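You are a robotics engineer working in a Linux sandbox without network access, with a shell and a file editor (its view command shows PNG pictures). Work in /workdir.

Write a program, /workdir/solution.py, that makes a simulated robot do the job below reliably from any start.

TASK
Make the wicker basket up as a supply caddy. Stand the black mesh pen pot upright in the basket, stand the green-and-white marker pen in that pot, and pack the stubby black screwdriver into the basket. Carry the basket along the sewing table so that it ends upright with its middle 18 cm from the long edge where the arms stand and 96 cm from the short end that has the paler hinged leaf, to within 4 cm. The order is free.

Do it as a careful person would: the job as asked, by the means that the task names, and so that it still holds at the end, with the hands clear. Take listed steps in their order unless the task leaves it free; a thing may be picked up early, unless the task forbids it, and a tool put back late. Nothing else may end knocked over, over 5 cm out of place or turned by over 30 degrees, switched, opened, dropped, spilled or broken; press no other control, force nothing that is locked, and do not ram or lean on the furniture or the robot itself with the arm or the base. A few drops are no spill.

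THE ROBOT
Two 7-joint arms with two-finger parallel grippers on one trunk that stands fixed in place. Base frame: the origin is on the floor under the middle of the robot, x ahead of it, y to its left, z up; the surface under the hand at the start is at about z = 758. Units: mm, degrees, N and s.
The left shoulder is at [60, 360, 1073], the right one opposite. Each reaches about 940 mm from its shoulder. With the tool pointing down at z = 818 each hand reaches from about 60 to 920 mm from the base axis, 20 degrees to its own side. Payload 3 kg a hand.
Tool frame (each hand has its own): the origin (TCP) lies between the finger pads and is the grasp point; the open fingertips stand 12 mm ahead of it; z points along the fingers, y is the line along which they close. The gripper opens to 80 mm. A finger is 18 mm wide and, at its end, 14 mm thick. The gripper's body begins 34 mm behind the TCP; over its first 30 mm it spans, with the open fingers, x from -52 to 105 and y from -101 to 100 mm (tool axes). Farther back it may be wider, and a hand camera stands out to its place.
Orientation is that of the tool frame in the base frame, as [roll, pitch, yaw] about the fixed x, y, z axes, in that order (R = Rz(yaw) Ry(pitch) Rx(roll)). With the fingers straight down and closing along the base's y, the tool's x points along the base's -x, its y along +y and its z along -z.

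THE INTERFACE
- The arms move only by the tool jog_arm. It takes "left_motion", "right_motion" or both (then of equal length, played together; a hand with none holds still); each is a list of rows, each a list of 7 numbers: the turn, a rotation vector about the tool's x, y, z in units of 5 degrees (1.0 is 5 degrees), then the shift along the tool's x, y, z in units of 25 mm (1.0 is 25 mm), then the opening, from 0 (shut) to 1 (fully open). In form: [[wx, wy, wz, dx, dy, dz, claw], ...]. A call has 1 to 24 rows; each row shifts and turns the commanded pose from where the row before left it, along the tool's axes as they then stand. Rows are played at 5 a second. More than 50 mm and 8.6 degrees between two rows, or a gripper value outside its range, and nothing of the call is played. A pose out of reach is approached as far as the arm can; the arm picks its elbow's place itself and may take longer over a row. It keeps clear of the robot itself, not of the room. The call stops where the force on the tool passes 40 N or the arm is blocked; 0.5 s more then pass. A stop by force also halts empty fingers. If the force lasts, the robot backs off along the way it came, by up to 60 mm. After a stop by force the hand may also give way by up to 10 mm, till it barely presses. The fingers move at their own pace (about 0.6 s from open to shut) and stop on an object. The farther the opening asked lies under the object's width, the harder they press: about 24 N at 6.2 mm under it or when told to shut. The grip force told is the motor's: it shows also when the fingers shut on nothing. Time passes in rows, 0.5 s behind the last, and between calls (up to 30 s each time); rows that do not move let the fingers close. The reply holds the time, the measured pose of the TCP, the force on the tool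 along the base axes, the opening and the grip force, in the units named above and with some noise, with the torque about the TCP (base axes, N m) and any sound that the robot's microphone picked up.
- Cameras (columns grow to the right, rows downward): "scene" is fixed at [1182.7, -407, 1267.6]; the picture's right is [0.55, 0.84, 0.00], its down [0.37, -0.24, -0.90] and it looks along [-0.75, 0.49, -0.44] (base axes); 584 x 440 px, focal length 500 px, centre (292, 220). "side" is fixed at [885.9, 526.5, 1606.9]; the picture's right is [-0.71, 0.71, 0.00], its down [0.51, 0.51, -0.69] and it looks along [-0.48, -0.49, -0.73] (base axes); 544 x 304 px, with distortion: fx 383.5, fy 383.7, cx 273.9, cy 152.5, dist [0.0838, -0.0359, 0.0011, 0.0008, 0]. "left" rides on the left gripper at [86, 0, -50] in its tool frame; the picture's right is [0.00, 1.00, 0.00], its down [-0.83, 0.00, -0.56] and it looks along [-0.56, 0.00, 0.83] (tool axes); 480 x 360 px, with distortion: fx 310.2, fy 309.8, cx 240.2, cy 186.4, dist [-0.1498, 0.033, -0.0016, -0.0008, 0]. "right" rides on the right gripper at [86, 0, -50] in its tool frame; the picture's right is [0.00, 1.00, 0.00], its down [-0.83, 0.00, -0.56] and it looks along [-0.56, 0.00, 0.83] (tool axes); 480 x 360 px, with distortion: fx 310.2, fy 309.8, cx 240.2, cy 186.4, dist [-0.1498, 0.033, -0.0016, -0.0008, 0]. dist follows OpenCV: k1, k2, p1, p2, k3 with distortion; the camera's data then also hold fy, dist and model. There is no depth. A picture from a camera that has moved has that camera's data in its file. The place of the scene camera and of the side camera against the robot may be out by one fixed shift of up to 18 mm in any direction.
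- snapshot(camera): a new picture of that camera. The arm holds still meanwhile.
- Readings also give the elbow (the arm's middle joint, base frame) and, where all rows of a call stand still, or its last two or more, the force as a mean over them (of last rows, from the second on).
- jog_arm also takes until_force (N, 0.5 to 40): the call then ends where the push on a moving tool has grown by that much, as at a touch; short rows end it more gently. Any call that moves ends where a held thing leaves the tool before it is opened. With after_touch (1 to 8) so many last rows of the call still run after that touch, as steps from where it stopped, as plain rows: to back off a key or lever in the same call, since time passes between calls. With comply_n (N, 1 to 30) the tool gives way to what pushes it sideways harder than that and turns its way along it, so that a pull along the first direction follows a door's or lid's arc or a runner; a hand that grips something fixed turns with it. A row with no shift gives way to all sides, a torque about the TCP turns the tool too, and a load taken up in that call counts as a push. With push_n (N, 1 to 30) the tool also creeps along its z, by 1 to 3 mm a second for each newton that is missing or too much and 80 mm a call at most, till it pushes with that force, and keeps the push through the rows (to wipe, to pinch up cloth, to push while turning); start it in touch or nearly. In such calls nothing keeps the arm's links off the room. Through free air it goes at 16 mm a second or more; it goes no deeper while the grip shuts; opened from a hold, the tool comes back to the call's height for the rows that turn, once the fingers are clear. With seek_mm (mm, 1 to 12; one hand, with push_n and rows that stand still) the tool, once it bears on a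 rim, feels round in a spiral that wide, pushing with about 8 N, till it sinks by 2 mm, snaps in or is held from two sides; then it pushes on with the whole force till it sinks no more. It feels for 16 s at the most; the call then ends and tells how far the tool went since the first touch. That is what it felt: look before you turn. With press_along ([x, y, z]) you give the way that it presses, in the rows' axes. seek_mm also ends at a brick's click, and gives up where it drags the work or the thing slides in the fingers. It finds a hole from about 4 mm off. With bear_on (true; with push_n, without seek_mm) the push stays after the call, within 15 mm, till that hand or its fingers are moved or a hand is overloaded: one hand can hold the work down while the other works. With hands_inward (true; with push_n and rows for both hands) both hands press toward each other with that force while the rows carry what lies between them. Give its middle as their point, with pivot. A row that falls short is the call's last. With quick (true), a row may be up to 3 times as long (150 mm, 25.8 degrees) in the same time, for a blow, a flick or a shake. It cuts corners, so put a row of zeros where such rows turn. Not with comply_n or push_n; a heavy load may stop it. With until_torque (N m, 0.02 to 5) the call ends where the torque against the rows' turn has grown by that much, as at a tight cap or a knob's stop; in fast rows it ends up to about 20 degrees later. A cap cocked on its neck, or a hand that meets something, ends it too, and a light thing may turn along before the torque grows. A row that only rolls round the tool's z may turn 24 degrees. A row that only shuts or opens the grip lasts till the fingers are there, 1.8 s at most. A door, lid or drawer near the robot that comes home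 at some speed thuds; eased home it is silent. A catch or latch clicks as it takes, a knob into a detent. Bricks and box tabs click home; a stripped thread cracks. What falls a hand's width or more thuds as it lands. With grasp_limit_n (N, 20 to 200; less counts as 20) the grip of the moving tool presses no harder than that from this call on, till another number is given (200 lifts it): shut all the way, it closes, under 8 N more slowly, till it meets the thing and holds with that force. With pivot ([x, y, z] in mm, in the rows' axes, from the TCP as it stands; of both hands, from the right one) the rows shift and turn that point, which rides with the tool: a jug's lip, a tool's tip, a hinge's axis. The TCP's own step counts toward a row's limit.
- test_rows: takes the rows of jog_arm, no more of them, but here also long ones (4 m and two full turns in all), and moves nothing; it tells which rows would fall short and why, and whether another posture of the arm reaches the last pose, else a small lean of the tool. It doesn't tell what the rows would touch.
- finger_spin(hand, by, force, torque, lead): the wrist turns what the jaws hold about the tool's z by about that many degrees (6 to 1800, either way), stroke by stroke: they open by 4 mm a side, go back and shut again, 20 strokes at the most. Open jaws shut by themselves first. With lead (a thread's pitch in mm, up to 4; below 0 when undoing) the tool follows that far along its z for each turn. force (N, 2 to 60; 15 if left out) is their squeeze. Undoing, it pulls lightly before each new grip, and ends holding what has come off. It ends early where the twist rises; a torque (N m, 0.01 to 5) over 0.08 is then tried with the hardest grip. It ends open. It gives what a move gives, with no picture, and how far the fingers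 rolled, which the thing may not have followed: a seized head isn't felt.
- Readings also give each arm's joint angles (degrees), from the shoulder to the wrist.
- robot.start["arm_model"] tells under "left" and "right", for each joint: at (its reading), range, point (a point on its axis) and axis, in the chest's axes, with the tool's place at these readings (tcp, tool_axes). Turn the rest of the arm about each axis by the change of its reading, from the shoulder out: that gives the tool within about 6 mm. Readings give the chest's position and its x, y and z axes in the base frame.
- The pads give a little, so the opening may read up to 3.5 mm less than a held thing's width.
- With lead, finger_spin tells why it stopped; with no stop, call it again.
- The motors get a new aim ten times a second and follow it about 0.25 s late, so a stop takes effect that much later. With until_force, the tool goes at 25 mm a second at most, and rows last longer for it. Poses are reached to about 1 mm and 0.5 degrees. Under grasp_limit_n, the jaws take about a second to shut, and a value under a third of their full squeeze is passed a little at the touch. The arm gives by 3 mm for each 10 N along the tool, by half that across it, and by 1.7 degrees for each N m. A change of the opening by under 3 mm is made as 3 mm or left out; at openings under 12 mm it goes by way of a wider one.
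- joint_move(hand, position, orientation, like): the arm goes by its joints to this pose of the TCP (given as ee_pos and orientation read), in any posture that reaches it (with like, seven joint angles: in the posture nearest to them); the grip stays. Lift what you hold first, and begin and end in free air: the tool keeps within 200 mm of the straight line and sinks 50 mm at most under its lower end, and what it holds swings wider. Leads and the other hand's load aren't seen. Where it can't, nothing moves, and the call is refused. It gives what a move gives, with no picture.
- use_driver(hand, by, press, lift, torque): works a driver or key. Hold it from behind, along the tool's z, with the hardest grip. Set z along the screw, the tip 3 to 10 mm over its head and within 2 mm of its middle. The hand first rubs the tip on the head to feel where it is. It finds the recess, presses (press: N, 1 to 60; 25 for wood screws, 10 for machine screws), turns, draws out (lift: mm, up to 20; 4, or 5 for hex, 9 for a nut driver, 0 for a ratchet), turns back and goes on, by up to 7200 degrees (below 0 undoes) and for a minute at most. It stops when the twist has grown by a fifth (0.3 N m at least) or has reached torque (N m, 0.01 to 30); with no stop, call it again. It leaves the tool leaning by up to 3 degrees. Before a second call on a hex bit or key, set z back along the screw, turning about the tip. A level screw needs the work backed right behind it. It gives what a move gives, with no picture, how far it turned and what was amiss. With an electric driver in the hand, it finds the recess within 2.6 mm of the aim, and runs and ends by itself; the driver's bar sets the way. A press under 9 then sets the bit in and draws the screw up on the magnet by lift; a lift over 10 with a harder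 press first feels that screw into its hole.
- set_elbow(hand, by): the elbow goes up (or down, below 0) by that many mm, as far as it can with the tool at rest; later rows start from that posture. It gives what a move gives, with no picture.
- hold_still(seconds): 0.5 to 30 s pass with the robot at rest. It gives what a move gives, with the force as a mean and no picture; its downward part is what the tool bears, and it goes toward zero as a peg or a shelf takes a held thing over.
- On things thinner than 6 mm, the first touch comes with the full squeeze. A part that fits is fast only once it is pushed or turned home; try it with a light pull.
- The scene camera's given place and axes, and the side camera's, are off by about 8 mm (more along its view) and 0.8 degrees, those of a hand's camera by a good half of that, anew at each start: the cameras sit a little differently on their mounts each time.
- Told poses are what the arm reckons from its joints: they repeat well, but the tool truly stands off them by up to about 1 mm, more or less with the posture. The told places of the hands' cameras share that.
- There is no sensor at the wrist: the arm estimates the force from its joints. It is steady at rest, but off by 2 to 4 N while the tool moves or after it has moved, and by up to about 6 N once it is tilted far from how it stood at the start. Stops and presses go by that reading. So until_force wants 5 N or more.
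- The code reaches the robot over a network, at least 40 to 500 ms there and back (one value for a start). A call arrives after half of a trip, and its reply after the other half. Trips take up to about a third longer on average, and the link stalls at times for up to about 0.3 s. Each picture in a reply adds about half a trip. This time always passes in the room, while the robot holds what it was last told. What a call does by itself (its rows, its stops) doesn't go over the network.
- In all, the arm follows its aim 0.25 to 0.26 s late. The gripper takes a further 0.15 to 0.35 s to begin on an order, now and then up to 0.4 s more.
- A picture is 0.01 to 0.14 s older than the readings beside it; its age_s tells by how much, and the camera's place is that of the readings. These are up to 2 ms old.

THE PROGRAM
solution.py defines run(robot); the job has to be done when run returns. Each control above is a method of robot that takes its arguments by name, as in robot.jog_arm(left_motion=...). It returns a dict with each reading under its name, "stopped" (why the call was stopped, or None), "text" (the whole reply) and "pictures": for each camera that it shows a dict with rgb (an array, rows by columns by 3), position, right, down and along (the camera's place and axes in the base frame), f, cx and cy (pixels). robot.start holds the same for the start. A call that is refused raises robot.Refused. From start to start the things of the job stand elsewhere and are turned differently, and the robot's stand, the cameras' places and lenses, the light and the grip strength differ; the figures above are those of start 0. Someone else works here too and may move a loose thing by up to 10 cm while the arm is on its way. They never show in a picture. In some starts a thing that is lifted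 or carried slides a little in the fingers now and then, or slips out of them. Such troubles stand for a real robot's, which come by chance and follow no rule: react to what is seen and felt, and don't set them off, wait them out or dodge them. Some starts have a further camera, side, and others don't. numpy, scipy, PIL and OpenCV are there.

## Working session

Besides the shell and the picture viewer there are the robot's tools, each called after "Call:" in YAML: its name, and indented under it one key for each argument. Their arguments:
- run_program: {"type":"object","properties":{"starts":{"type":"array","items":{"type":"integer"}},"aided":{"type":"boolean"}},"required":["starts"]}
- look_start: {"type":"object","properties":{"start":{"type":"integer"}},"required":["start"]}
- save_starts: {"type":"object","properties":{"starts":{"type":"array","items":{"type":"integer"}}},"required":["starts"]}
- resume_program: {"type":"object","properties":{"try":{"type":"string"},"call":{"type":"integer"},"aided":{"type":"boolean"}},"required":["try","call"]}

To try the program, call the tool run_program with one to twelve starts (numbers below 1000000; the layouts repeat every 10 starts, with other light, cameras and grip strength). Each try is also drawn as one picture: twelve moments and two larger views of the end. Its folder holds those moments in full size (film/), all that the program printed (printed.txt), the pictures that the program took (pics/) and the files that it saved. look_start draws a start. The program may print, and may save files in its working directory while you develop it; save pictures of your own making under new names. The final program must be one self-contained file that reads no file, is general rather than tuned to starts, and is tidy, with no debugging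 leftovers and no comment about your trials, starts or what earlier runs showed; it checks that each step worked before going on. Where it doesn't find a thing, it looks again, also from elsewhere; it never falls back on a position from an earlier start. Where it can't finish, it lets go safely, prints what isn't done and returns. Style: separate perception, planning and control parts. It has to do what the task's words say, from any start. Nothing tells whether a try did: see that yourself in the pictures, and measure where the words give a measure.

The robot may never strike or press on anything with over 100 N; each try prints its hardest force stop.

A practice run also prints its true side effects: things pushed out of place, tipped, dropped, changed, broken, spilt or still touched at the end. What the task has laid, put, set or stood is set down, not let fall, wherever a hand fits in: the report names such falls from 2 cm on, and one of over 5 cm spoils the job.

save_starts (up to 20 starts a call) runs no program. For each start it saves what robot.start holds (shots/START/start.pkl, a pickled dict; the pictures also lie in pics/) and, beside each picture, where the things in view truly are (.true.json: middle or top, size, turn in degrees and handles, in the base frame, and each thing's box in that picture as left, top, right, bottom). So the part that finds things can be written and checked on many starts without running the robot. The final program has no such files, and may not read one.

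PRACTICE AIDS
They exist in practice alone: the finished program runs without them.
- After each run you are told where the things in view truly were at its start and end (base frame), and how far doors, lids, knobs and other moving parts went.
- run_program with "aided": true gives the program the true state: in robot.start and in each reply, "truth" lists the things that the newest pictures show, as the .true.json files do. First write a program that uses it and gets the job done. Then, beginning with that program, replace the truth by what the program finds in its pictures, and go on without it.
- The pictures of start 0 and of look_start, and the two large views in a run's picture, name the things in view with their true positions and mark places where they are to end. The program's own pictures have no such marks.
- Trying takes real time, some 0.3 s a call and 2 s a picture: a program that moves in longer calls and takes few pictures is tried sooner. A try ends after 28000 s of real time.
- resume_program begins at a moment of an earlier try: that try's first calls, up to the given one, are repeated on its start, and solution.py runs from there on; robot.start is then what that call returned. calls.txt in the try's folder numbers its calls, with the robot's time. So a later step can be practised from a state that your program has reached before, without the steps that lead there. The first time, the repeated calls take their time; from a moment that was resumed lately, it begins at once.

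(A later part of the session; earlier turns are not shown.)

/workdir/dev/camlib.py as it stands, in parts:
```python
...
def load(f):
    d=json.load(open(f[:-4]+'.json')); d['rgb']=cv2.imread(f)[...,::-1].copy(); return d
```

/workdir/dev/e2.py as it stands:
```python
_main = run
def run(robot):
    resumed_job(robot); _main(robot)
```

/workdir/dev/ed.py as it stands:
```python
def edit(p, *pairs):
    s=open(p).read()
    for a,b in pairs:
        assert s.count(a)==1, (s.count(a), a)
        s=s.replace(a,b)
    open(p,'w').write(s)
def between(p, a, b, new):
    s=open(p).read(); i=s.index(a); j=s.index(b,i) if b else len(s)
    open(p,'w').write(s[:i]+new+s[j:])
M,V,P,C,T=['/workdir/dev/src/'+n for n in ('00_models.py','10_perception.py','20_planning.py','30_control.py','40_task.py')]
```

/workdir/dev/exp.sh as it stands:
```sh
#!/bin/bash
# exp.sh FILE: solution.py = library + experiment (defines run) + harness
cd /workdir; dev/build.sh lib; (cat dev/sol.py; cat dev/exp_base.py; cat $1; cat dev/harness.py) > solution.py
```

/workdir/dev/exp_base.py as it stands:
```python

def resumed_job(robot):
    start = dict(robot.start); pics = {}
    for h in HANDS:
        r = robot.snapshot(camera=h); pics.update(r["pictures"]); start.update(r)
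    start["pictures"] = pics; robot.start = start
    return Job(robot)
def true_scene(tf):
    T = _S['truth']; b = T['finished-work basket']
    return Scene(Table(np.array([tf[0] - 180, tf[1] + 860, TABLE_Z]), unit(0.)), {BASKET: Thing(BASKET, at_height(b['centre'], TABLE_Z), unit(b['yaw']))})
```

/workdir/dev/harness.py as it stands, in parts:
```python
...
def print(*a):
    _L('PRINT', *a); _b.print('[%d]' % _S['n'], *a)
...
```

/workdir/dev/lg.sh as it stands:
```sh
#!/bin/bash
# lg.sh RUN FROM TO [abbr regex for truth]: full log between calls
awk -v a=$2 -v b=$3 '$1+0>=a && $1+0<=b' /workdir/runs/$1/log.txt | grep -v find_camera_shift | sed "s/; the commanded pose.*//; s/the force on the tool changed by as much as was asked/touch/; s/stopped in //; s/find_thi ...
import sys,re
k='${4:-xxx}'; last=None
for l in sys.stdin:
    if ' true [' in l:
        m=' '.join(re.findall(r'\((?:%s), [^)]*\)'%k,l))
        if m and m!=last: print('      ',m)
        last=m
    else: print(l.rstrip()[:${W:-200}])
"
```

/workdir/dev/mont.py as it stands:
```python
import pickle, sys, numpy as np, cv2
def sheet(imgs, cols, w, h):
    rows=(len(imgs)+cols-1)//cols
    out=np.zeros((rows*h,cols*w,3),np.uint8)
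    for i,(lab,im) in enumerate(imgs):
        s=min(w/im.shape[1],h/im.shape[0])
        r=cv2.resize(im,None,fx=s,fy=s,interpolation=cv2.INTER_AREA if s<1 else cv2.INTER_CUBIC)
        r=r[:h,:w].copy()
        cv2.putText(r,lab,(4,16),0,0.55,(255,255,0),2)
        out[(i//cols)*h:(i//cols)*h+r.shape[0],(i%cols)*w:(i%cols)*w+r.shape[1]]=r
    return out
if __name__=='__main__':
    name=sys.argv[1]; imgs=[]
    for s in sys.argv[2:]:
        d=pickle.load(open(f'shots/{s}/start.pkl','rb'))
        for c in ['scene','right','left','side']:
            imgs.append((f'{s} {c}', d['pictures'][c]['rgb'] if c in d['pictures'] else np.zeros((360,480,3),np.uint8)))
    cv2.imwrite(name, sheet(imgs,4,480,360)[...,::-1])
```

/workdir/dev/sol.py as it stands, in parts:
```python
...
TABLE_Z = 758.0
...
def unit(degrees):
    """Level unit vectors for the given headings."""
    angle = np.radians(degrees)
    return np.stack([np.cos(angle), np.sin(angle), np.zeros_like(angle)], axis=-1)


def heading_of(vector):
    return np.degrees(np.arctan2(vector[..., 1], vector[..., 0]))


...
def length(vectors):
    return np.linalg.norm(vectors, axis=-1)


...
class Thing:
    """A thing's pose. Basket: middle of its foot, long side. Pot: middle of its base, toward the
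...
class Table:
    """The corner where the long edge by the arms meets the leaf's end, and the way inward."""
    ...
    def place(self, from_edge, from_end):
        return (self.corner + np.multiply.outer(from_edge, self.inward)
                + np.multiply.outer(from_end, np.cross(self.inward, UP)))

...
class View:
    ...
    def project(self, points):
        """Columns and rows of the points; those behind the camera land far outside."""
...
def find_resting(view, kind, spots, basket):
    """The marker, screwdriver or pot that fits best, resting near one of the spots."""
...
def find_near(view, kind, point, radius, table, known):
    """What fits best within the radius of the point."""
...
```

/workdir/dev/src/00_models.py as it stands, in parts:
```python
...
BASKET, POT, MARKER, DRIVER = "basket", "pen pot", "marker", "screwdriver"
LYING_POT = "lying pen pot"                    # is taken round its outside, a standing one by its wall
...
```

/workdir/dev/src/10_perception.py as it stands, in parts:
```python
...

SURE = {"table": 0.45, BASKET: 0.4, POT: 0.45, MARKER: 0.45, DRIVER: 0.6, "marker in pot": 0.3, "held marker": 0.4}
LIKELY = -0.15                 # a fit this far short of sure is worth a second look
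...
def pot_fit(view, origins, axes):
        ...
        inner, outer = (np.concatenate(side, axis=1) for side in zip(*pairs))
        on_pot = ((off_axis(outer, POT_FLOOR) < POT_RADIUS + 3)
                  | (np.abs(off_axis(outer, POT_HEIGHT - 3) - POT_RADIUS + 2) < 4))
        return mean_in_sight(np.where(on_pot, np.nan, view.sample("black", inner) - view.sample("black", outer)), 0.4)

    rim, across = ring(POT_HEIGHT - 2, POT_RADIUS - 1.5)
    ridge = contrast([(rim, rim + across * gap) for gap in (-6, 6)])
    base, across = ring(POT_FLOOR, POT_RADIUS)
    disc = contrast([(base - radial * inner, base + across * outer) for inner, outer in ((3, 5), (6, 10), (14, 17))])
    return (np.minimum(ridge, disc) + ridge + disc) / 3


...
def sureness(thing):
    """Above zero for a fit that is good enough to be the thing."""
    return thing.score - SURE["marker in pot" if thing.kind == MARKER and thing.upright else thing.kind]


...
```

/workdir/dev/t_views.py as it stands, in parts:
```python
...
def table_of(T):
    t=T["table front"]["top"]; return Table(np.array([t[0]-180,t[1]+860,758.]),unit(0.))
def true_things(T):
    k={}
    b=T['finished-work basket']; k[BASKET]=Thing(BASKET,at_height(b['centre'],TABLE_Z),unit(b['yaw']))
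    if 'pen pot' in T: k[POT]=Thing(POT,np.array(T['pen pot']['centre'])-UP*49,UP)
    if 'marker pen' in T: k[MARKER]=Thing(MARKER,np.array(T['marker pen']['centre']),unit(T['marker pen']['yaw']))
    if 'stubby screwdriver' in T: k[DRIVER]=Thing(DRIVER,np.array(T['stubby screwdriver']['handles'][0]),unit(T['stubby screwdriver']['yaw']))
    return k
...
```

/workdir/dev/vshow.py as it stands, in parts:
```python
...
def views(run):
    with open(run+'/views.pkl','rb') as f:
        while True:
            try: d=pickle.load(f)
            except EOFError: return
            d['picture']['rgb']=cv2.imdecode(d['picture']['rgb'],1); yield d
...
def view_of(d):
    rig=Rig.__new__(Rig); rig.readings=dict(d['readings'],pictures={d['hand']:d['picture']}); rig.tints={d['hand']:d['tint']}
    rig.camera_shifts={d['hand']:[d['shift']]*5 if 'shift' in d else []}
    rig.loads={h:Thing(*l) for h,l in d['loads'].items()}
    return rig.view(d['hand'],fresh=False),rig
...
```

View /workdir/dev/m.png

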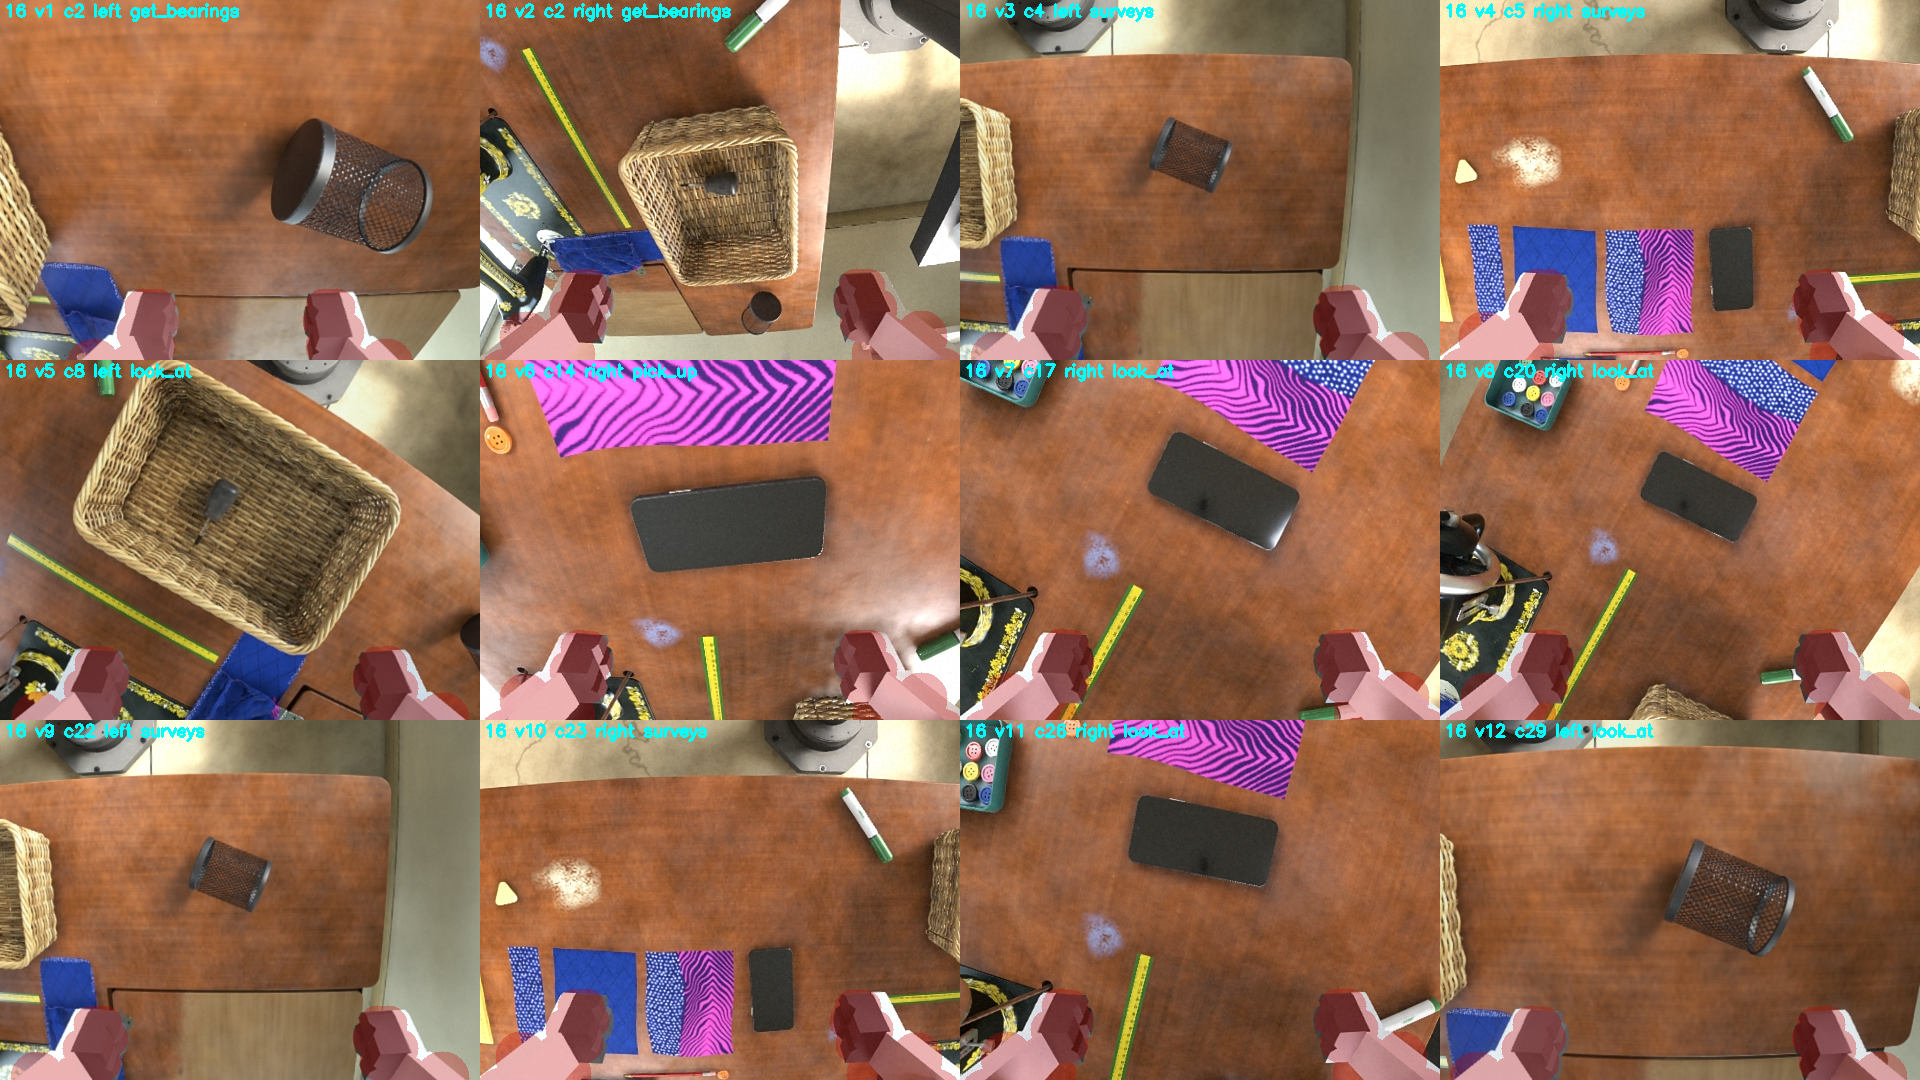

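```bash
cd /workdir/dev; python3 - <<'E'
from ed import *
edit(V,("base - radial * inner","base - across * inner"),
('SURE = {"table": 0.45, BASKET: 0.4, POT: 0.45, MARKER: 0.45, DRIVER: 0.6, "marker in pot": 0.3, "held marker": 0.4}',
 'SURE = {"table": 0.45, BASKET: 0.4, POT: 0.39, LYING_POT: 0.46, DRIVER: 0.6,\n        MARKER: 0.45, "marker in pot": 0.3, "held marker": 0.4}'),
('thing.upright else thing.kind]','thing.upright else thing.grip]'))
E
./exp.sh dev/e2.py
```

```text
(no output)
```

Call:
resume_program:
  try: "011_start16"
  call: 73
  aided: true

```text
start 16: the program ran to its end; ended at 576 s after 220 calls; force stops 0; side effects: pen pot tipped; picture: runs/015_start16/film.png
truly, at the start (base frame, mm): pen pot middle [540.0, 419.0, 807.0], turned -180.0 degrees; basket top [610.0, 100.0, 766.0], turned -90.0 degrees; marker pen middle [509.0, -167.0, 767.0], turned 36.0 degrees; stubby screwdriver middle [627.0, -431.0, 774.0], turned 105.0 degrees; finished-work basket middle [610.0, 100.0, 808.0], turned -90.0 degrees; table front top [610.0, -60.0, 758.0], turned -90.0 degrees
truly, at the end (base frame, mm): pen pot middle [733.0, 386.0, 798.0], turned -85.0 degrees; basket top [610.0, 100.0, 766.0], turned -90.0 degrees; marker pen middle [509.0, -167.0, 767.0], turned 36.0 degrees; stubby screwdriver middle [629.0, 78.0, 780.0], turned 7.0 degrees; finished-work basket middle [610.0, 100.0, 808.0], turned -90.0 degrees; table front top [610.0, -60.0, 758.0], turned -90.0 degrees
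truly, parts that move: foot pressure screw turns from -180 (shut) to 180 (open) degrees: 0 at the start, 0 to 0 on the way, 0 at the end; winder spindle turns from 0 (shut) to 360 (open) degrees: 0 at the start, 0 to 0 on the way, 0 at the end; needle bar slides from -3 (shut) to 29 (open) mm: 7.7 at the start, 7.7 to 7.7 on the way, 7.7 at the end; stitch length lever turns from 30 (shut) to -28 (open) degrees: 22 at the start, 22 to 22 on the way, 22 at the end; thread tension dial turns from -120 (shut) to 120 (open) degrees: 0 at the start, 0 to 0 on the way, 0 at the end; hand crank turns from 0 (shut) to 360 (open) degrees: -0 at the start, -0 to -0 on the way, -0 at the end; hand wheel turns from 0 (shut) to 360 (open) degrees: -0 at the start, -0 to -0 on the way, -0 at the end; bobbin winder lever turns from 0 (shut) to 50 (open) degrees: 0 at the start, 0 to 0 on the way, 0 at the end
[14] Setback: the pen pot is not where it was.
[67] Setback: the pen pot has left the left hand.
[176] Setback: the pen pot is nowhere to be seen.
[179] Setback: there is no room to take the basket by its rim.
[185] Setback: there is no room to take the basket by its rim.
[191] Setback: there is no room to take the basket by its rim.
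[197] Setback: there is no room to take the basket by its rim.
[203] Setback: there is no room to take the basket by its rim.
[209] Setback: there is no room to take the basket by its rim.
[215] Setback: there is no room to take the basket by its rim.
[220] Not done: stand the pen pot in the basket.
[220] Not done: stand the marker in the pot.
[220] Not done: carry the basket to its place.
```

```bash
cd /workdir; W=170 dev/lg.sh 015_start16 8 80 pen | grep -v 'screwdriver score\|marker score' | head -110
```

```text
 8 185.8 v5 basket score 0.82 at [608.8 101.2 758. ] hd 90 el 0 ERR [-1.2 1.2] -0 (tilt 0) 0.1s
 8 185.8 >> pick_up pen pot
 8 185.8 >> watch left
 10 192.0 jog left 19 [564.8, 345.6, 1110.6] [-179.9, 10.5, 100.4] F [-0.2, 1.0, -1.4] o 79.9 q7 -85.0
       (pen, [586. 542. 798.], 158.0, 90)
 12 196.3 jog right 15 [789.5, -355.0, 921.8] [179.9, 0.3, -93.1] F [0.4, 0.0, 0.8] o 79.9 q7 -79.2
 13 197.4 jog right 1 [789.4, -355.1, 922.1] [-180.0, 0.3, -93.1] F [0.6, 0.0, 1.0] o 79.9 q7 -79.1
 14 197.4 v6 pen pot score 0.27 at [ 808.8 -314.1 807. ] hd 0 el 90 ERR [ 222.8 -856.1 9. ] 0 (tilt 90) 1.3s
 14 197.4 PRINT Setback: the pen pot is not where it was.
 14 197.4 >> review
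 14 197.4 >> locate pen pot
 14 197.4 >> look_at [ 793.3 -284.1 758. ]
 16 202.8 jog right 9 [771.1, -245.5, 1005.1] [-179.9, -26.0, -60.1] F [0.9, -1.8, -0.6] o 79.9 q7 -85.7
 17 202.8 v7 pen pot score 0.30 at [ 822.8 -319.1 807. ] hd 0 el 90 ERR [ 236.8 -861.1 9. ] 0 (tilt 90) 0.9s
 17 202.8 v7 pen pot score 0.30 at [ 822.8 -319.1 807. ] hd 0 el 90 ERR [ 236.8 -861.1 9. ] 0 (tilt 90) 1.0s
 17 202.8 >> look_at [ 793.3 -284.1 758. ]
 19 208.1 jog right 5 [773.7, -248.7, 1105.1] [179.6, -26.1, -59.9] F [-0.5, -0.3, -0.1] o 79.9 q7 -92.6
 20 208.1 v8 pen pot score 0.36 at [ 808.3 -300.1 807. ] hd 0 el 90 ERR [ 222.3 -842.1 9. ] 0 (tilt 90) 1.0s
 20 208.1 v8 pen pot score 0.36 at [ 808.3 -300.1 807. ] hd 0 el 90 ERR [ 222.3 -842.1 9. ] 0 (tilt 90) 1.0s
 21 215.7 jog left 19 [617.4, 559.7, 1167.9] [179.7, -25.2, 179.9] F [-0.1, 3.6, 0.9] o 79.9 q7 -21.7
 21 215.7 jog right 19 [616.9, -400.3, 1168.4] [-179.8, -24.7, 179.8] F [1.3, 1.8, -1.1] o 79.9 q7 -3.4
 23 215.7 v9 pen pot score 0.36 at [583. 547.1 798. ] hd 68 el 0 ERR [-3. 5.1 0. ] 0 (tilt 90) 1.5s
 23 215.7 v10 pen pot score 0.47 at [ 789.2 -332.5 798. ] hd -93 el 0 ERR [ 203.2 -874.5 0. ] 0 (tilt 90) 0.8s
 23 215.7 >> look_at [ 791.3 -283.6 758. ]
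 25 225.0 jog right 20 [768.5, -244.0, 1004.7] [179.7, -25.6, -59.7] F [-1.1, 0.7, -0.6] o 79.9 q7 -85.7
 26 225.0 v11 pen pot score 0.30 at [ 823.3 -318.6 807. ] hd 0 el 90 ERR [ 237.3 -860.6 9. ] 0 (tilt 90) 0.9s
 26 225.0 v11 pen pot score 0.30 at [ 823.3 -318.6 807. ] hd 0 el 90 ERR [ 237.3 -860.6 9. ] 0 (tilt 90) 0.9s
 26 225.0 >> look_at [564.3 501.9 758. ]
 28 230.2 jog left 7 [608.7, 501.2, 1005.6] [179.9, -25.7, 179.8] F [1.4, 2.8, 1.0] o 79.9 q7 -14.1
 29 230.2 v12 pen pot score 0.41 at [584. 544.6 798. ] hd -112 el 0 ERR [-2. 2.6 0. ] 0 (tilt 90) 0.7s
 29 230.2 >> look_at [584. 544.6 798. ]
 31 235.9 jog left 13 [572.1, 515.8, 968.9] [179.8, -0.5, -112.3] F [-0.7, 1.1, 1.2] o 79.9 q7 48.6
 32 235.9 v13 pen pot score 0.54 at [585.8 539.5 798. ] hd 69 el 0 ERR [-0.2 -2.5 0. ] 0 (tilt 90) 0.9s
 32 235.9 >> pick_up pen pot
 32 235.9 >> watch right
 34 240.7 jog right 10 [565.0, -144.0, 1111.1] [-179.8, 10.1, -100.0] F [-1.8, -1.8, -0.5] o 79.9 q7 -65.6
 36 246.8 jog left 24 [590.4, 555.2, 927.1] [179.9, -0.3, 90.1] F [-0.6, 1.3, 0.3] o 79.9 q7 -111.1
 37 248.5 jog left 4 [592.9, 560.4, 922.1] [179.9, -0.2, 69.6] F [-0.3, 0.5, 1.5] o 79.9 q7 -132.4
 38 249.6 jog left 1 [593.0, 560.3, 922.1] [179.9, -0.2, 69.7] F [-0.1, 0.7, 1.4] o 79.9 q7 -132.4
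 39 249.6 v14 pen pot score 0.65 at [586.8 541.7 798. ] hd 67 el 0 ERR [ 0.8 -0.3 0. ] 0 (tilt 90) 1.6s
 40 255.3 jog left 13 uf [595.8, 561.8, 862.1] [-179.9, 0.1, 66.9] F [0.0, 1.1, 1.0] o 79.9 q7 -135.9
 41 255.3 v15 pen pot score 0.67 at [586.8 541.3 798. ] hd 69 el 0 ERR [ 0.8 -0.7 0. ] 0 (tilt 90) 2.2s
 42 261.1 jog left 11 uf [594.5, 561.9, 811.6] [180.0, 0.1, 68.8] F [0.7, 0.8, 0.1] o 79.9 q7 -134.7
       (pen, [586. 542. 797.], 157.0, 91)
 43 263.1 jog left 1 [594.6, 561.8, 811.7] [180.0, 0.0, 68.8] F [0.6, 0.8, 0.0] o 77.5 q7 -134.7
       (pen, [587. 542. 797.], 156.0, 91)
 44 265.2 jog left 6 uf [594.4, 562.2, 836.9] [180.0, 0.0, 68.8] F [-0.4, 2.0, -2.4] o 77.5 q7 -134.2
       (pen, [586. 542. 822.], 156.0, 91)
 45 266.9 jog left 4 [594.1, 561.3, 922.2] [-179.9, 0.0, 68.8] F [-1.2, 2.5, -2.6] o 77.5 q7 -133.0
       (pen, [586. 541. 908.], 156.0, 91)
 45 266.9 >> put_down left
 47 272.2 jog left 19 [569.0, 551.3, 890.0] [179.2, -79.7, 150.6] F [0.3, 2.7, -1.4] o 77.5 q7 -40.3
       (pen, [560. 555. 865.], -106.0, 11)
 47 272.2 >> set_down [568.1 551.7 830.3 150. 80. 0. ]
 48 274.7 jog left 8 uf [568.2, 552.2, 849.9] [179.9, -80.0, 150.1] F [-1.5, 2.6, -0.2] o 77.5 q7 -38.7
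       (pen, [559. 556. 825.], -105.0, 11)
 49 277.1 jog left 13 uf [569.2, 551.7, 837.9] [180.0, -80.0, 150.0] F [0.2, 0.3, -2.5] o 77.5 q7 -38.3 STOP row 8 (left hand): touch
       (pen, [558. 557. 813.], -104.0, 7)
 50 278.7 jog left 1 [567.4, 551.8, 838.2] [179.9, -80.0, 150.1] F [-0.2, -0.2, -1.4] o 79.9 q7 -38.2
       (pen, [561. 557. 807.], -109.0, 0)
 51 283.0 jog left 17 uf [600.1, 534.2, 887.9] [179.8, -80.0, 150.3] F [0.3, 0.1, 0.0] o 79.9 q7 -42.5
 52 284.5 jog left 3 [599.5, 534.8, 969.1] [179.9, -79.9, 150.1] F [0.6, 3.6, -0.9] o 79.9 q7 -46.5
 52 284.5 >> review
 52 284.5 >> locate pen pot
 52 284.5 >> look_at [567.2 552.4 758. ]
 54 287.8 jog left 10 [604.8, 530.2, 1005.7] [179.9, -26.0, 149.8] F [1.9, 2.5, 0.3] o 79.9 q7 -40.6
 55 287.8 v16 pen pot score 0.78 at [559.2 559.4 807. ] hd 0 el 90 ERR [-1.8 2.4 0. ] 0 (tilt 0) 0.1s
 55 287.8 v16 pen pot score 0.78 at [559.2 559.4 807. ] hd 0 el 90 ERR [-1.8 2.4 0. ] 0 (tilt 0) 0.1s
 55 287.8 >> pick_up pen pot
 55 287.8 >> watch right
 57 291.8 jog left 8 [559.0, 597.6, 948.1] [-179.9, 0.0, -179.6] F [0.1, 1.0, -0.3] o 79.9 q7 -30.0
 58 293.4 jog left 1 [559.0, 597.6, 948.1] [-179.9, -0.1, -179.7] F [0.0, 1.1, -0.3] o 40.0 q7 -30.0
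 59 293.4 v17 pen pot score 0.80 at [558.7 558.4 807. ] hd 0 el 90 ERR [-2.3 1.4 0. ] 0 (tilt 0) 0.1s
 60 297.7 jog left 13 uf [559.0, 596.4, 888.1] [-179.9, 0.0, 179.8] F [0.1, 2.5, 1.5] o 40.0 q7 -33.8
 61 297.7 v18 pen pot score 0.48 at [558.2 557.9 807. ] hd 0 el 90 ERR [-2.8 0.9 0. ] 0 (tilt 0) 0.2s
 62 301.7 jog left 11 uf [558.0, 596.6, 837.7] [-179.9, 0.0, 179.8] F [0.4, 1.4, -0.1] o 40.0 q7 -37.9
 63 303.2 jog left 1 [557.9, 596.6, 838.0] [179.9, -0.2, -179.8] F [-1.0, 1.6, 0.6] o 4.3 q7 -37.2
       (pen, [559. 560. 807.], -111.0, 0)
 64 305.3 jog left 6 uf [558.2, 595.8, 862.8] [-179.9, 0.1, 179.7] F [0.6, 2.5, -2.0] o 4.3 q7 -36.3
       (pen, [560. 559. 832.], -111.0, 0)
 65 307.0 jog left 4 [557.4, 595.5, 947.9] [179.9, 0.2, -179.7] F [-0.3, 0.9, -0.1] o 4.3 q7 -30.0
       (pen, [559. 559. 917.], -110.0, 1)
 65 307.0 >> put_in left
 65 307.0 >> watch right
 67 310.6 jog left 20 [604.0, 375.5, 960.7] [179.8, -0.4, 163.9] F [-0.8, 1.6, -1.1] o 0.0 q7 -19.5 STOP row 11 (left hand): the held thing left the tool
       (pen, [732. 387. 801.], -88.0, 86)
 67 310.6 SOUND heard thud
 67 310.6 PRINT Setback: the pen pot has left the left hand.
 68 312.3 jog left 1 [604.0, 375.7, 960.4] [180.0, -0.3, 164.0] F [-0.4, 1.4, -0.5] o 43.7 q7 -19.7
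       (pen, [733. 386. 798.], -85.0, 90)
 68 312.3 >> review
 68 312.3 >> locate basket
 68 312.3 >> look_at [608.8 101.2 758. ]
 70 316.3 jog left 11 [643.6, 121.0, 1093.9] [179.6, -25.8, -150.0] F [0.4, 3.9, 1.4] o 79.7 q7 42.8
 71 316.3 v19 basket score 0.86 at [608.6 101.5 758. ] hd 90 el 0 ERR [-1.4 1.5] -0 (tilt 0) 0.2s
 71 316.3 v19 pen pot score 0.20 at [734.7 313.2 798. ] hd -80 el 0 ERR [ 1.7 -72.8 0. ] 0 (tilt 90) 0.2s
 71 316.3 >> locate pen pot
 71 316.3 >> look_at [593.1 338.5 758. ]
 73 320.5 jog left 10 [631.0, 360.4, 1004.4] [-180.0, -26.1, -149.9] F [0.8, 1.3, 0.5] o 79.7 q7 19.4
 74 320.5 v20 pen pot score 0.44 at [728. 385.7 798. ] hd 5 el 0 ERR [-5. -0.3 0. ] 0 (tilt 90) 0.5s
 74 320.5 >> look_at [728. 385.7 798. ]
 76 324.5 jog left 8 [696.4, 382.8, 969.6] [-179.8, -0.1, -175.1] F [0.7, 0.8, -0.9] o 79.7 q7 -2.1
 77 324.5 v21 pen pot score 0.40 at [727.8 387. 798. ] hd 5 el 0 ERR [-5.2 1. 0. ] 0 (tilt 90) 1.4s
 77 324.5 >> look_at [593.1 338.5 758. ]
 79 329.3 jog left 7 [633.4, 338.0, 1104.3] [179.8, -25.6, -179.7] F [-1.0, 1.7, -0.4] o 79.7 q7 -0.9
 80 329.3 v22 pen pot score 0.46 at [729.5 388.7 798. ] hd 4 el 0 ERR [-3.5 2.7 0. ] 0 (tilt 90) 0.5s
 80 329.3 >> look_at [729.5 388.7 798. ]
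```

```bash
cd /workdir; grep 'pen pot score' runs/015_start16/log.txt | awk '$1>72' | sed 's/  */ /g' | cut -c1-130 | uniq; python3 dev/vshow.py 015_start16:20,21,22,23,26,27
```

```text
 74 320.5 find_thing v20 pen pot score 0.44 at [728. 385.7 798. ] hd 5 el 0 ERR [-5. -0.3 0. ] 0 (tilt 90) 0.5s
 77 324.5 find_thing v21 pen pot score 0.40 at [727.8 387. 798. ] hd 5 el 0 ERR [-5.2 1. 0. ] 0 (tilt 90) 1.4s
 80 329.3 find_thing v22 pen pot score 0.46 at [729.5 388.7 798. ] hd 4 el 0 ERR [-3.5 2.7 0. ] 0 (tilt 90) 0.5s
 83 332.9 find_thing v23 pen pot score 0.43 at [728.4 387.9 798. ] hd 4 el 0 ERR [-4.6 1.9 0. ] 0 (tilt 90) 1.6s
 86 338.9 find_thing v24 pen pot score 0.44 at [728.5 388.8 798. ] hd 3 el 0 ERR [-4.5 2.8 0. ] 0 (tilt 90) 1.6s
 86 338.9 find_thing v25 pen pot score 0.47 at [ 789.7 -333. 798. ] hd -93 el 0 ERR [ 56.7 -719. 0. ] 0 (tilt 90) 0.8s
 89 347.8 find_thing v26 pen pot score 0.28 at [ 820.3 -319.1 807. ] hd 0 el 90 ERR [ 87.3 -705.1 9. ] 0 (tilt 90) 0.8s
 92 353.1 find_thing v27 pen pot score 0.38 at [729.4 385.9 798. ] hd 4 el 0 ERR [-3.6 -0.1 0. ] 0 (tilt 90) 0.9s
 95 357.8 find_thing v28 pen pot score 0.40 at [727.7 387.2 798. ] hd 5 el 0 ERR [-5.3 1.2 0. ] 0 (tilt 90) 1.5s
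 98 365.5 find_thing v29 pen pot score 0.42 at [730. 389.9 798. ] hd 4 el 0 ERR [-3. 3.9 0. ] 0 (tilt 90) 2.5s
 98 365.5 find_thing v30 pen pot score 0.29 at [ 744.4 -314.7 807. ] hd 0 el 90 ERR [ 11.4 -700.7 9. ] 0 (tilt 90) 0.8s
101 373.2 find_thing v31 pen pot score 0.40 at [731.8 390.4 798. ] hd -176 el 0 ERR [-1.2 4.4 0. ] 0 (tilt 90) 0.9s
104 378.0 find_thing v32 pen pot score 0.41 at [728.7 388.1 798. ] hd 2 el 0 ERR [-4.3 2.1 0. ] 0 (tilt 90) 1.6s
107 384.9 find_thing v33 pen pot score 0.28 at [ 758.4 -318.7 807. ] hd 0 el 90 ERR [ 25.4 -704.7 9. ] 0 (tilt 90) 0.8s
107 384.9 find_thing v33 pen pot score 0.28 at [ 758.4 -318.7 807. ] hd 0 el 90 ERR [ 25.4 -704.7 9. ] 0 (tilt 90) 0.7s
110 390.9 find_thing v34 pen pot score 0.30 at [779. 514.8 798. ] hd -83 el 0 ERR [ 46. 128.8 0. ] 0 (tilt 90) 1.5s
110 390.9 find_thing v35 pen pot score 0.28 at [ 737.9 -324.2 798. ] hd -89 el 0 ERR [ 4.9 -710.2 0. ] 0 (tilt 90) 1.1s
113 397.9 find_thing v36 pen pot score 0.14 at [611.6 53.5 815. ] hd 0 el 90 ERR [-121.4 -332.5 17. ] 0 (tilt 90) 0.2s
116 401.2 find_thing v37 pen pot score 0.11 at [616.6 99.4 815. ] hd 0 el 90 ERR [-116.4 -286.6 17. ] 0 (tilt 90) 0.2s
120 410.9 find_thing v38 pen pot score 0.11 at [613.6 48.5 815. ] hd 0 el 90 ERR [-119.4 -337.5 17. ] 0 (tilt 90) 0.2s
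123 414.6 find_thing v39 pen pot score 0.23 at [719. 389. 807.] hd 0 el 90 ERR [-14. 3. 9.] 0 (tilt 90) 0.4s
123 414.6 find_thing v39 pen pot score 0.23 at [719. 389. 807.] hd 0 el 90 ERR [-14. 3. 9.] 0 (tilt 90) 0.3s
126 419.5 find_thing v40 pen pot score 0.12 at [615.7 56.5 815. ] hd 0 el 90 ERR [-117.3 -329.5 17. ] 0 (tilt 90) 0.2s
130 427.9 find_thing v41 pen pot score 0.43 at [728. 388.9 798. ] hd 4 el 0 ERR [-5. 2.9 0. ] 0 (tilt 90) 1.7s
130 427.9 find_thing v42 pen pot score 0.46 at [ 789.2 -332.5 798. ] hd -93 el 0 ERR [ 56.2 -718.5 0. ] 0 (tilt 90) 0.7s
133 436.9 find_thing v43 pen pot score 0.29 at [ 822.3 -318.6 807. ] hd 0 el 90 ERR [ 89.3 -704.6 9. ] 0 (tilt 90) 0.8s
136 442.4 find_thing v44 pen pot score 0.39 at [729.1 386.8 798. ] hd 2 el 0 ERR [-3.9 0.8 0. ] 0 (tilt 90) 1.0s
139 447.3 find_thing v45 pen pot score 0.41 at [728.4 387.1 798. ] hd 5 el 0 ERR [-4.6 1.1 0. ] 0 (tilt 90) 1.6s
142 454.4 find_thing v46 pen pot score 0.44 at [731. 389.4 798. ] hd 4 el 0 ERR [-2. 3.4 0. ] 0 (tilt 90) 2.5s
142 454.4 find_thing v47 pen pot score 0.30 at [ 743.4 -314.7 807. ] hd 0 el 90 ERR [ 10.4 -700.7 9. ] 0 (tilt 90) 0.8s
145 462.1 find_thing v48 pen pot score 0.40 at [731.7 391. 798. ] hd -176 el 0 ERR [-1.3 5. 0. ] 0 (tilt 90) 0.9s
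148 466.9 find_thing v49 pen pot score 0.41 at [728.5 386.7 798. ] hd 5 el 0 ERR [-4.5 0.7 0. ] 0 (tilt 90) 1.7s
151 473.1 find_thing v50 pen pot score 0.28 at [ 757.9 -318.7 807. ] hd 0 el 90 ERR [ 24.9 -704.7 9. ] 0 (tilt 90) 0.8s
154 479.2 find_thing v51 pen pot score 0.32 at [775.9 517.3 798. ] hd -72 el 0 ERR [ 42.9 131.3 0. ] 0 (tilt 90) 1.5s
154 479.2 find_thing v52 pen pot score 0.30 at [ 737. -324.7 798. ] hd -88 el 0 ERR [ 4. -710.7 0. ] 0 (tilt 90) 1.1s
157 487.3 find_thing v53 pen pot score 0.14 at [666.1 442.8 807. ] hd 0 el 90 ERR [-66.9 56.8 9. ] 0 (tilt 90) 0.4s
160 491.9 find_thing v54 pen pot score 0.14 at [605.1 55.5 815. ] hd 0 el 90 ERR [-127.9 -330.5 17. ] 0 (tilt 90) 0.2s
163 495.2 find_thing v55 pen pot score 0.11 at [607.1 54.9 815. ] hd 0 el 90 ERR [-125.9 -331.1 17. ] 0 (tilt 90) 0.2s
167 506.3 find_thing v56 pen pot score 0.18 at [602.6 52.5 815. ] hd 0 el 90 ERR [-130.4 -333.5 17. ] 0 (tilt 90) 0.3s
170 510.6 find_thing v57 pen pot score 0.56 at [733.2 386.3 798. ] hd 6 el 0 ERR [0.2 0.3 0. ] 0 (tilt 90) 0.4s
173 516.8 find_thing v58 pen pot score 0.42 at [728.5 387.1 798. ] hd 5 el 0 ERR [-4.5 1.1 0. ] 0 (tilt 90) 1.6s
176 523.1 find_thing v59 pen pot score 0.29 at [598.2 111.7 806. ] hd 80 el 0 ERR [-134.8 -274.3 8. ] 0 (tilt 90) 0.8s
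```

View /workdir/dev/m.png

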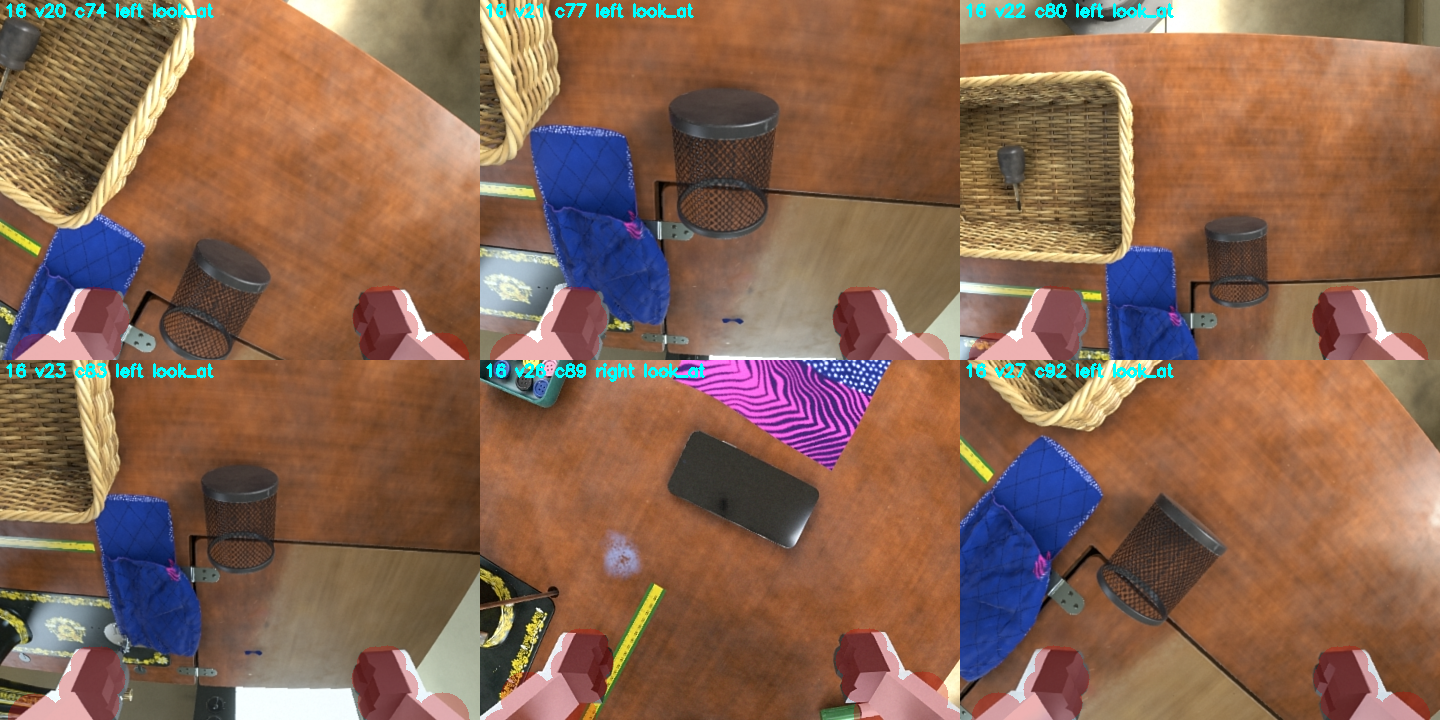

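```bash
cd /workdir/dev; cat > mk_potset.py <<'E'
from t_views import *
import random; random.seed(1)
S=[]
for run in sorted(glob.glob('/workdir/runs/01[01345]*')):
    n=int(run.split('/')[-1][:3])
    for d in views(run):
        T=d['truth']
        if POT in [l[0] for l in d['loads'].values()] or 'pen pot' not in T: continue
        if n>=13:
            k={BASKET: Thing(BASKET, np.array([610., 100, 758]), unit(90.))}; tab=Table(np.array([430., 800, TABLE_Z]), unit(0.))
        elif 'finished-work basket' in T and 'table front' in T: k=true_things(T); tab=table_of(T)
        else: continue
        t=T['pen pot']; c=np.array(t['centre']); lying=t['tilt']>60
        if t['tilt']>10 and not lying: continue
        v,_=view_of(d); col,row=v.project(c); vis=30<col<450 and 30<row<310
        d['c']=c; d['lying']=lying; d['k']={BASKET:k[BASKET]}; d['tab']=tab; d['name']='%d/%s v%d %s'%(n,run.split('start')[-1],d['id'],d['caller'])
        if n==13 and d['id']==6: continue
        if vis and d['caller'] not in('sits_as_before','carry') and (lying and (n!=15 or d['id']<33 or d['id']==57) and n!=11 or not lying and random.random()<0.35): S.append(('true',d))
        col,row=v.project(np.array([*(tab.place(355,1115))[:2],760]))
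        if (30<col<450 and 30<row<310 and random.random()<0.25) or random.random()<0.03: S.append(('false',d))
print(Counter((a,d['lying']) for a,d in S))
pickle.dump(S,open('/workdir/dev/potset.pkl','wb'))
E
python3 mk_potset.py; cat > t_potset.py <<'E'
from t_views import *
import sol, importlib
from multiprocessing import Pool
S=pickle.load(open('/workdir/dev/potset.pkl','rb'))
def one(i):
    a,d=S[i]; v,_=view_of(d); c=d['c']
    if a=='true':
        f=find_near(v,POT,c,70,d['tab'],d['k']); return a,d['lying'],d['name'],f.score,f.upright,length((f.origin+49*f.axis-c)),heading_of(f.axis)
    spots=d['tab'].spots(9); f=find_resting(v,POT,spots[length((spots-c)[:,:2])>130],d['k'][BASKET]); return a,d['lying'],d['name'],f.score,f.upright,f.origin[:2],0
if __name__=='__main__':
    R=Pool(2).map(one,range(len(S)),chunksize=4)
    np.set_printoptions(precision=2)
    for lying in (False,True):
        r=sorted([x for x in R if x[0]=='true' and x[1]==lying],key=lambda x:x[3]); print('lying' if lying else 'upright',len(r),np.percentile([x[3] for x in r],[0,10,25,50,90]),'err',np.percentile([x[5] for x in r],[50,90,100]))
        for x in r[:4]+[x for x in r[4:] if x[5]>8 or x[4]==lying]: print('   ',x[2],'%.2f'%x[3],x[4],'%.0f'%x[5])
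    print('headings',[int(x[6]) for x in R if x[0]=='true' and x[1]])
    for x in sorted([x for x in R if x[0]=='false'],key=lambda x:-x[3])[:6]: print('false',x[2],'%.2f'%x[3],x[4],x[5].round())
E
export OMP_NUM_THREADS=1 OPENBLAS_NUM_THREADS=1; time python3 t_potset.py
```

```text
Counter({('true', False): 72, ('false', False): 47, ('true', True): 26, ('false', True): 6})
upright 72 [0.41 0.53 0.58 0.63 0.84] err [ 2.12  4.03 10.51]
    10/3 v5 look_at 0.41 True 4
    10/0 v11 look_at 0.42 True 1
    11/18 v16 pick_up 0.43 True 3
    11/17 v13 pick_up 0.47 True 2
    10/6 v23 undisturbed 0.66 True 11
lying 26 [0.35 0.36 0.38 0.41 0.64] err [3.86 5.27 6.19]
    14/16 v9 surveys 0.35 False 4
    15/16 v9 surveys 0.36 False 6
    15/16 v3 surveys 0.36 False 6
    13/16 v3 look_at 0.36 False 3
headings [66, -111, 68, 67, 68, 66, 67, 68, -112, 66, 68, 67, -112, 69, 67, 68, 5, 5, 3, 5, 3, 3, 5, 4, -175, 2]
false 11/12 v4 surveys 0.49 False [ 789. -330.]
false 10/6 v29 surveys 0.48 False [ 788. -292.]
false 15/16 v25 surveys 0.47 False [ 792. -284.]
false 11/11 v22 undisturbed 0.44 True [ 830. -428.]
false 11/14 v36 undisturbed 0.41 False [ 756. -354.]
false 11/14 v38 undisturbed 0.40 False [ 760. -362.]
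real	0m49.701s
user	1m17.167s
sys	0m18.185s
```

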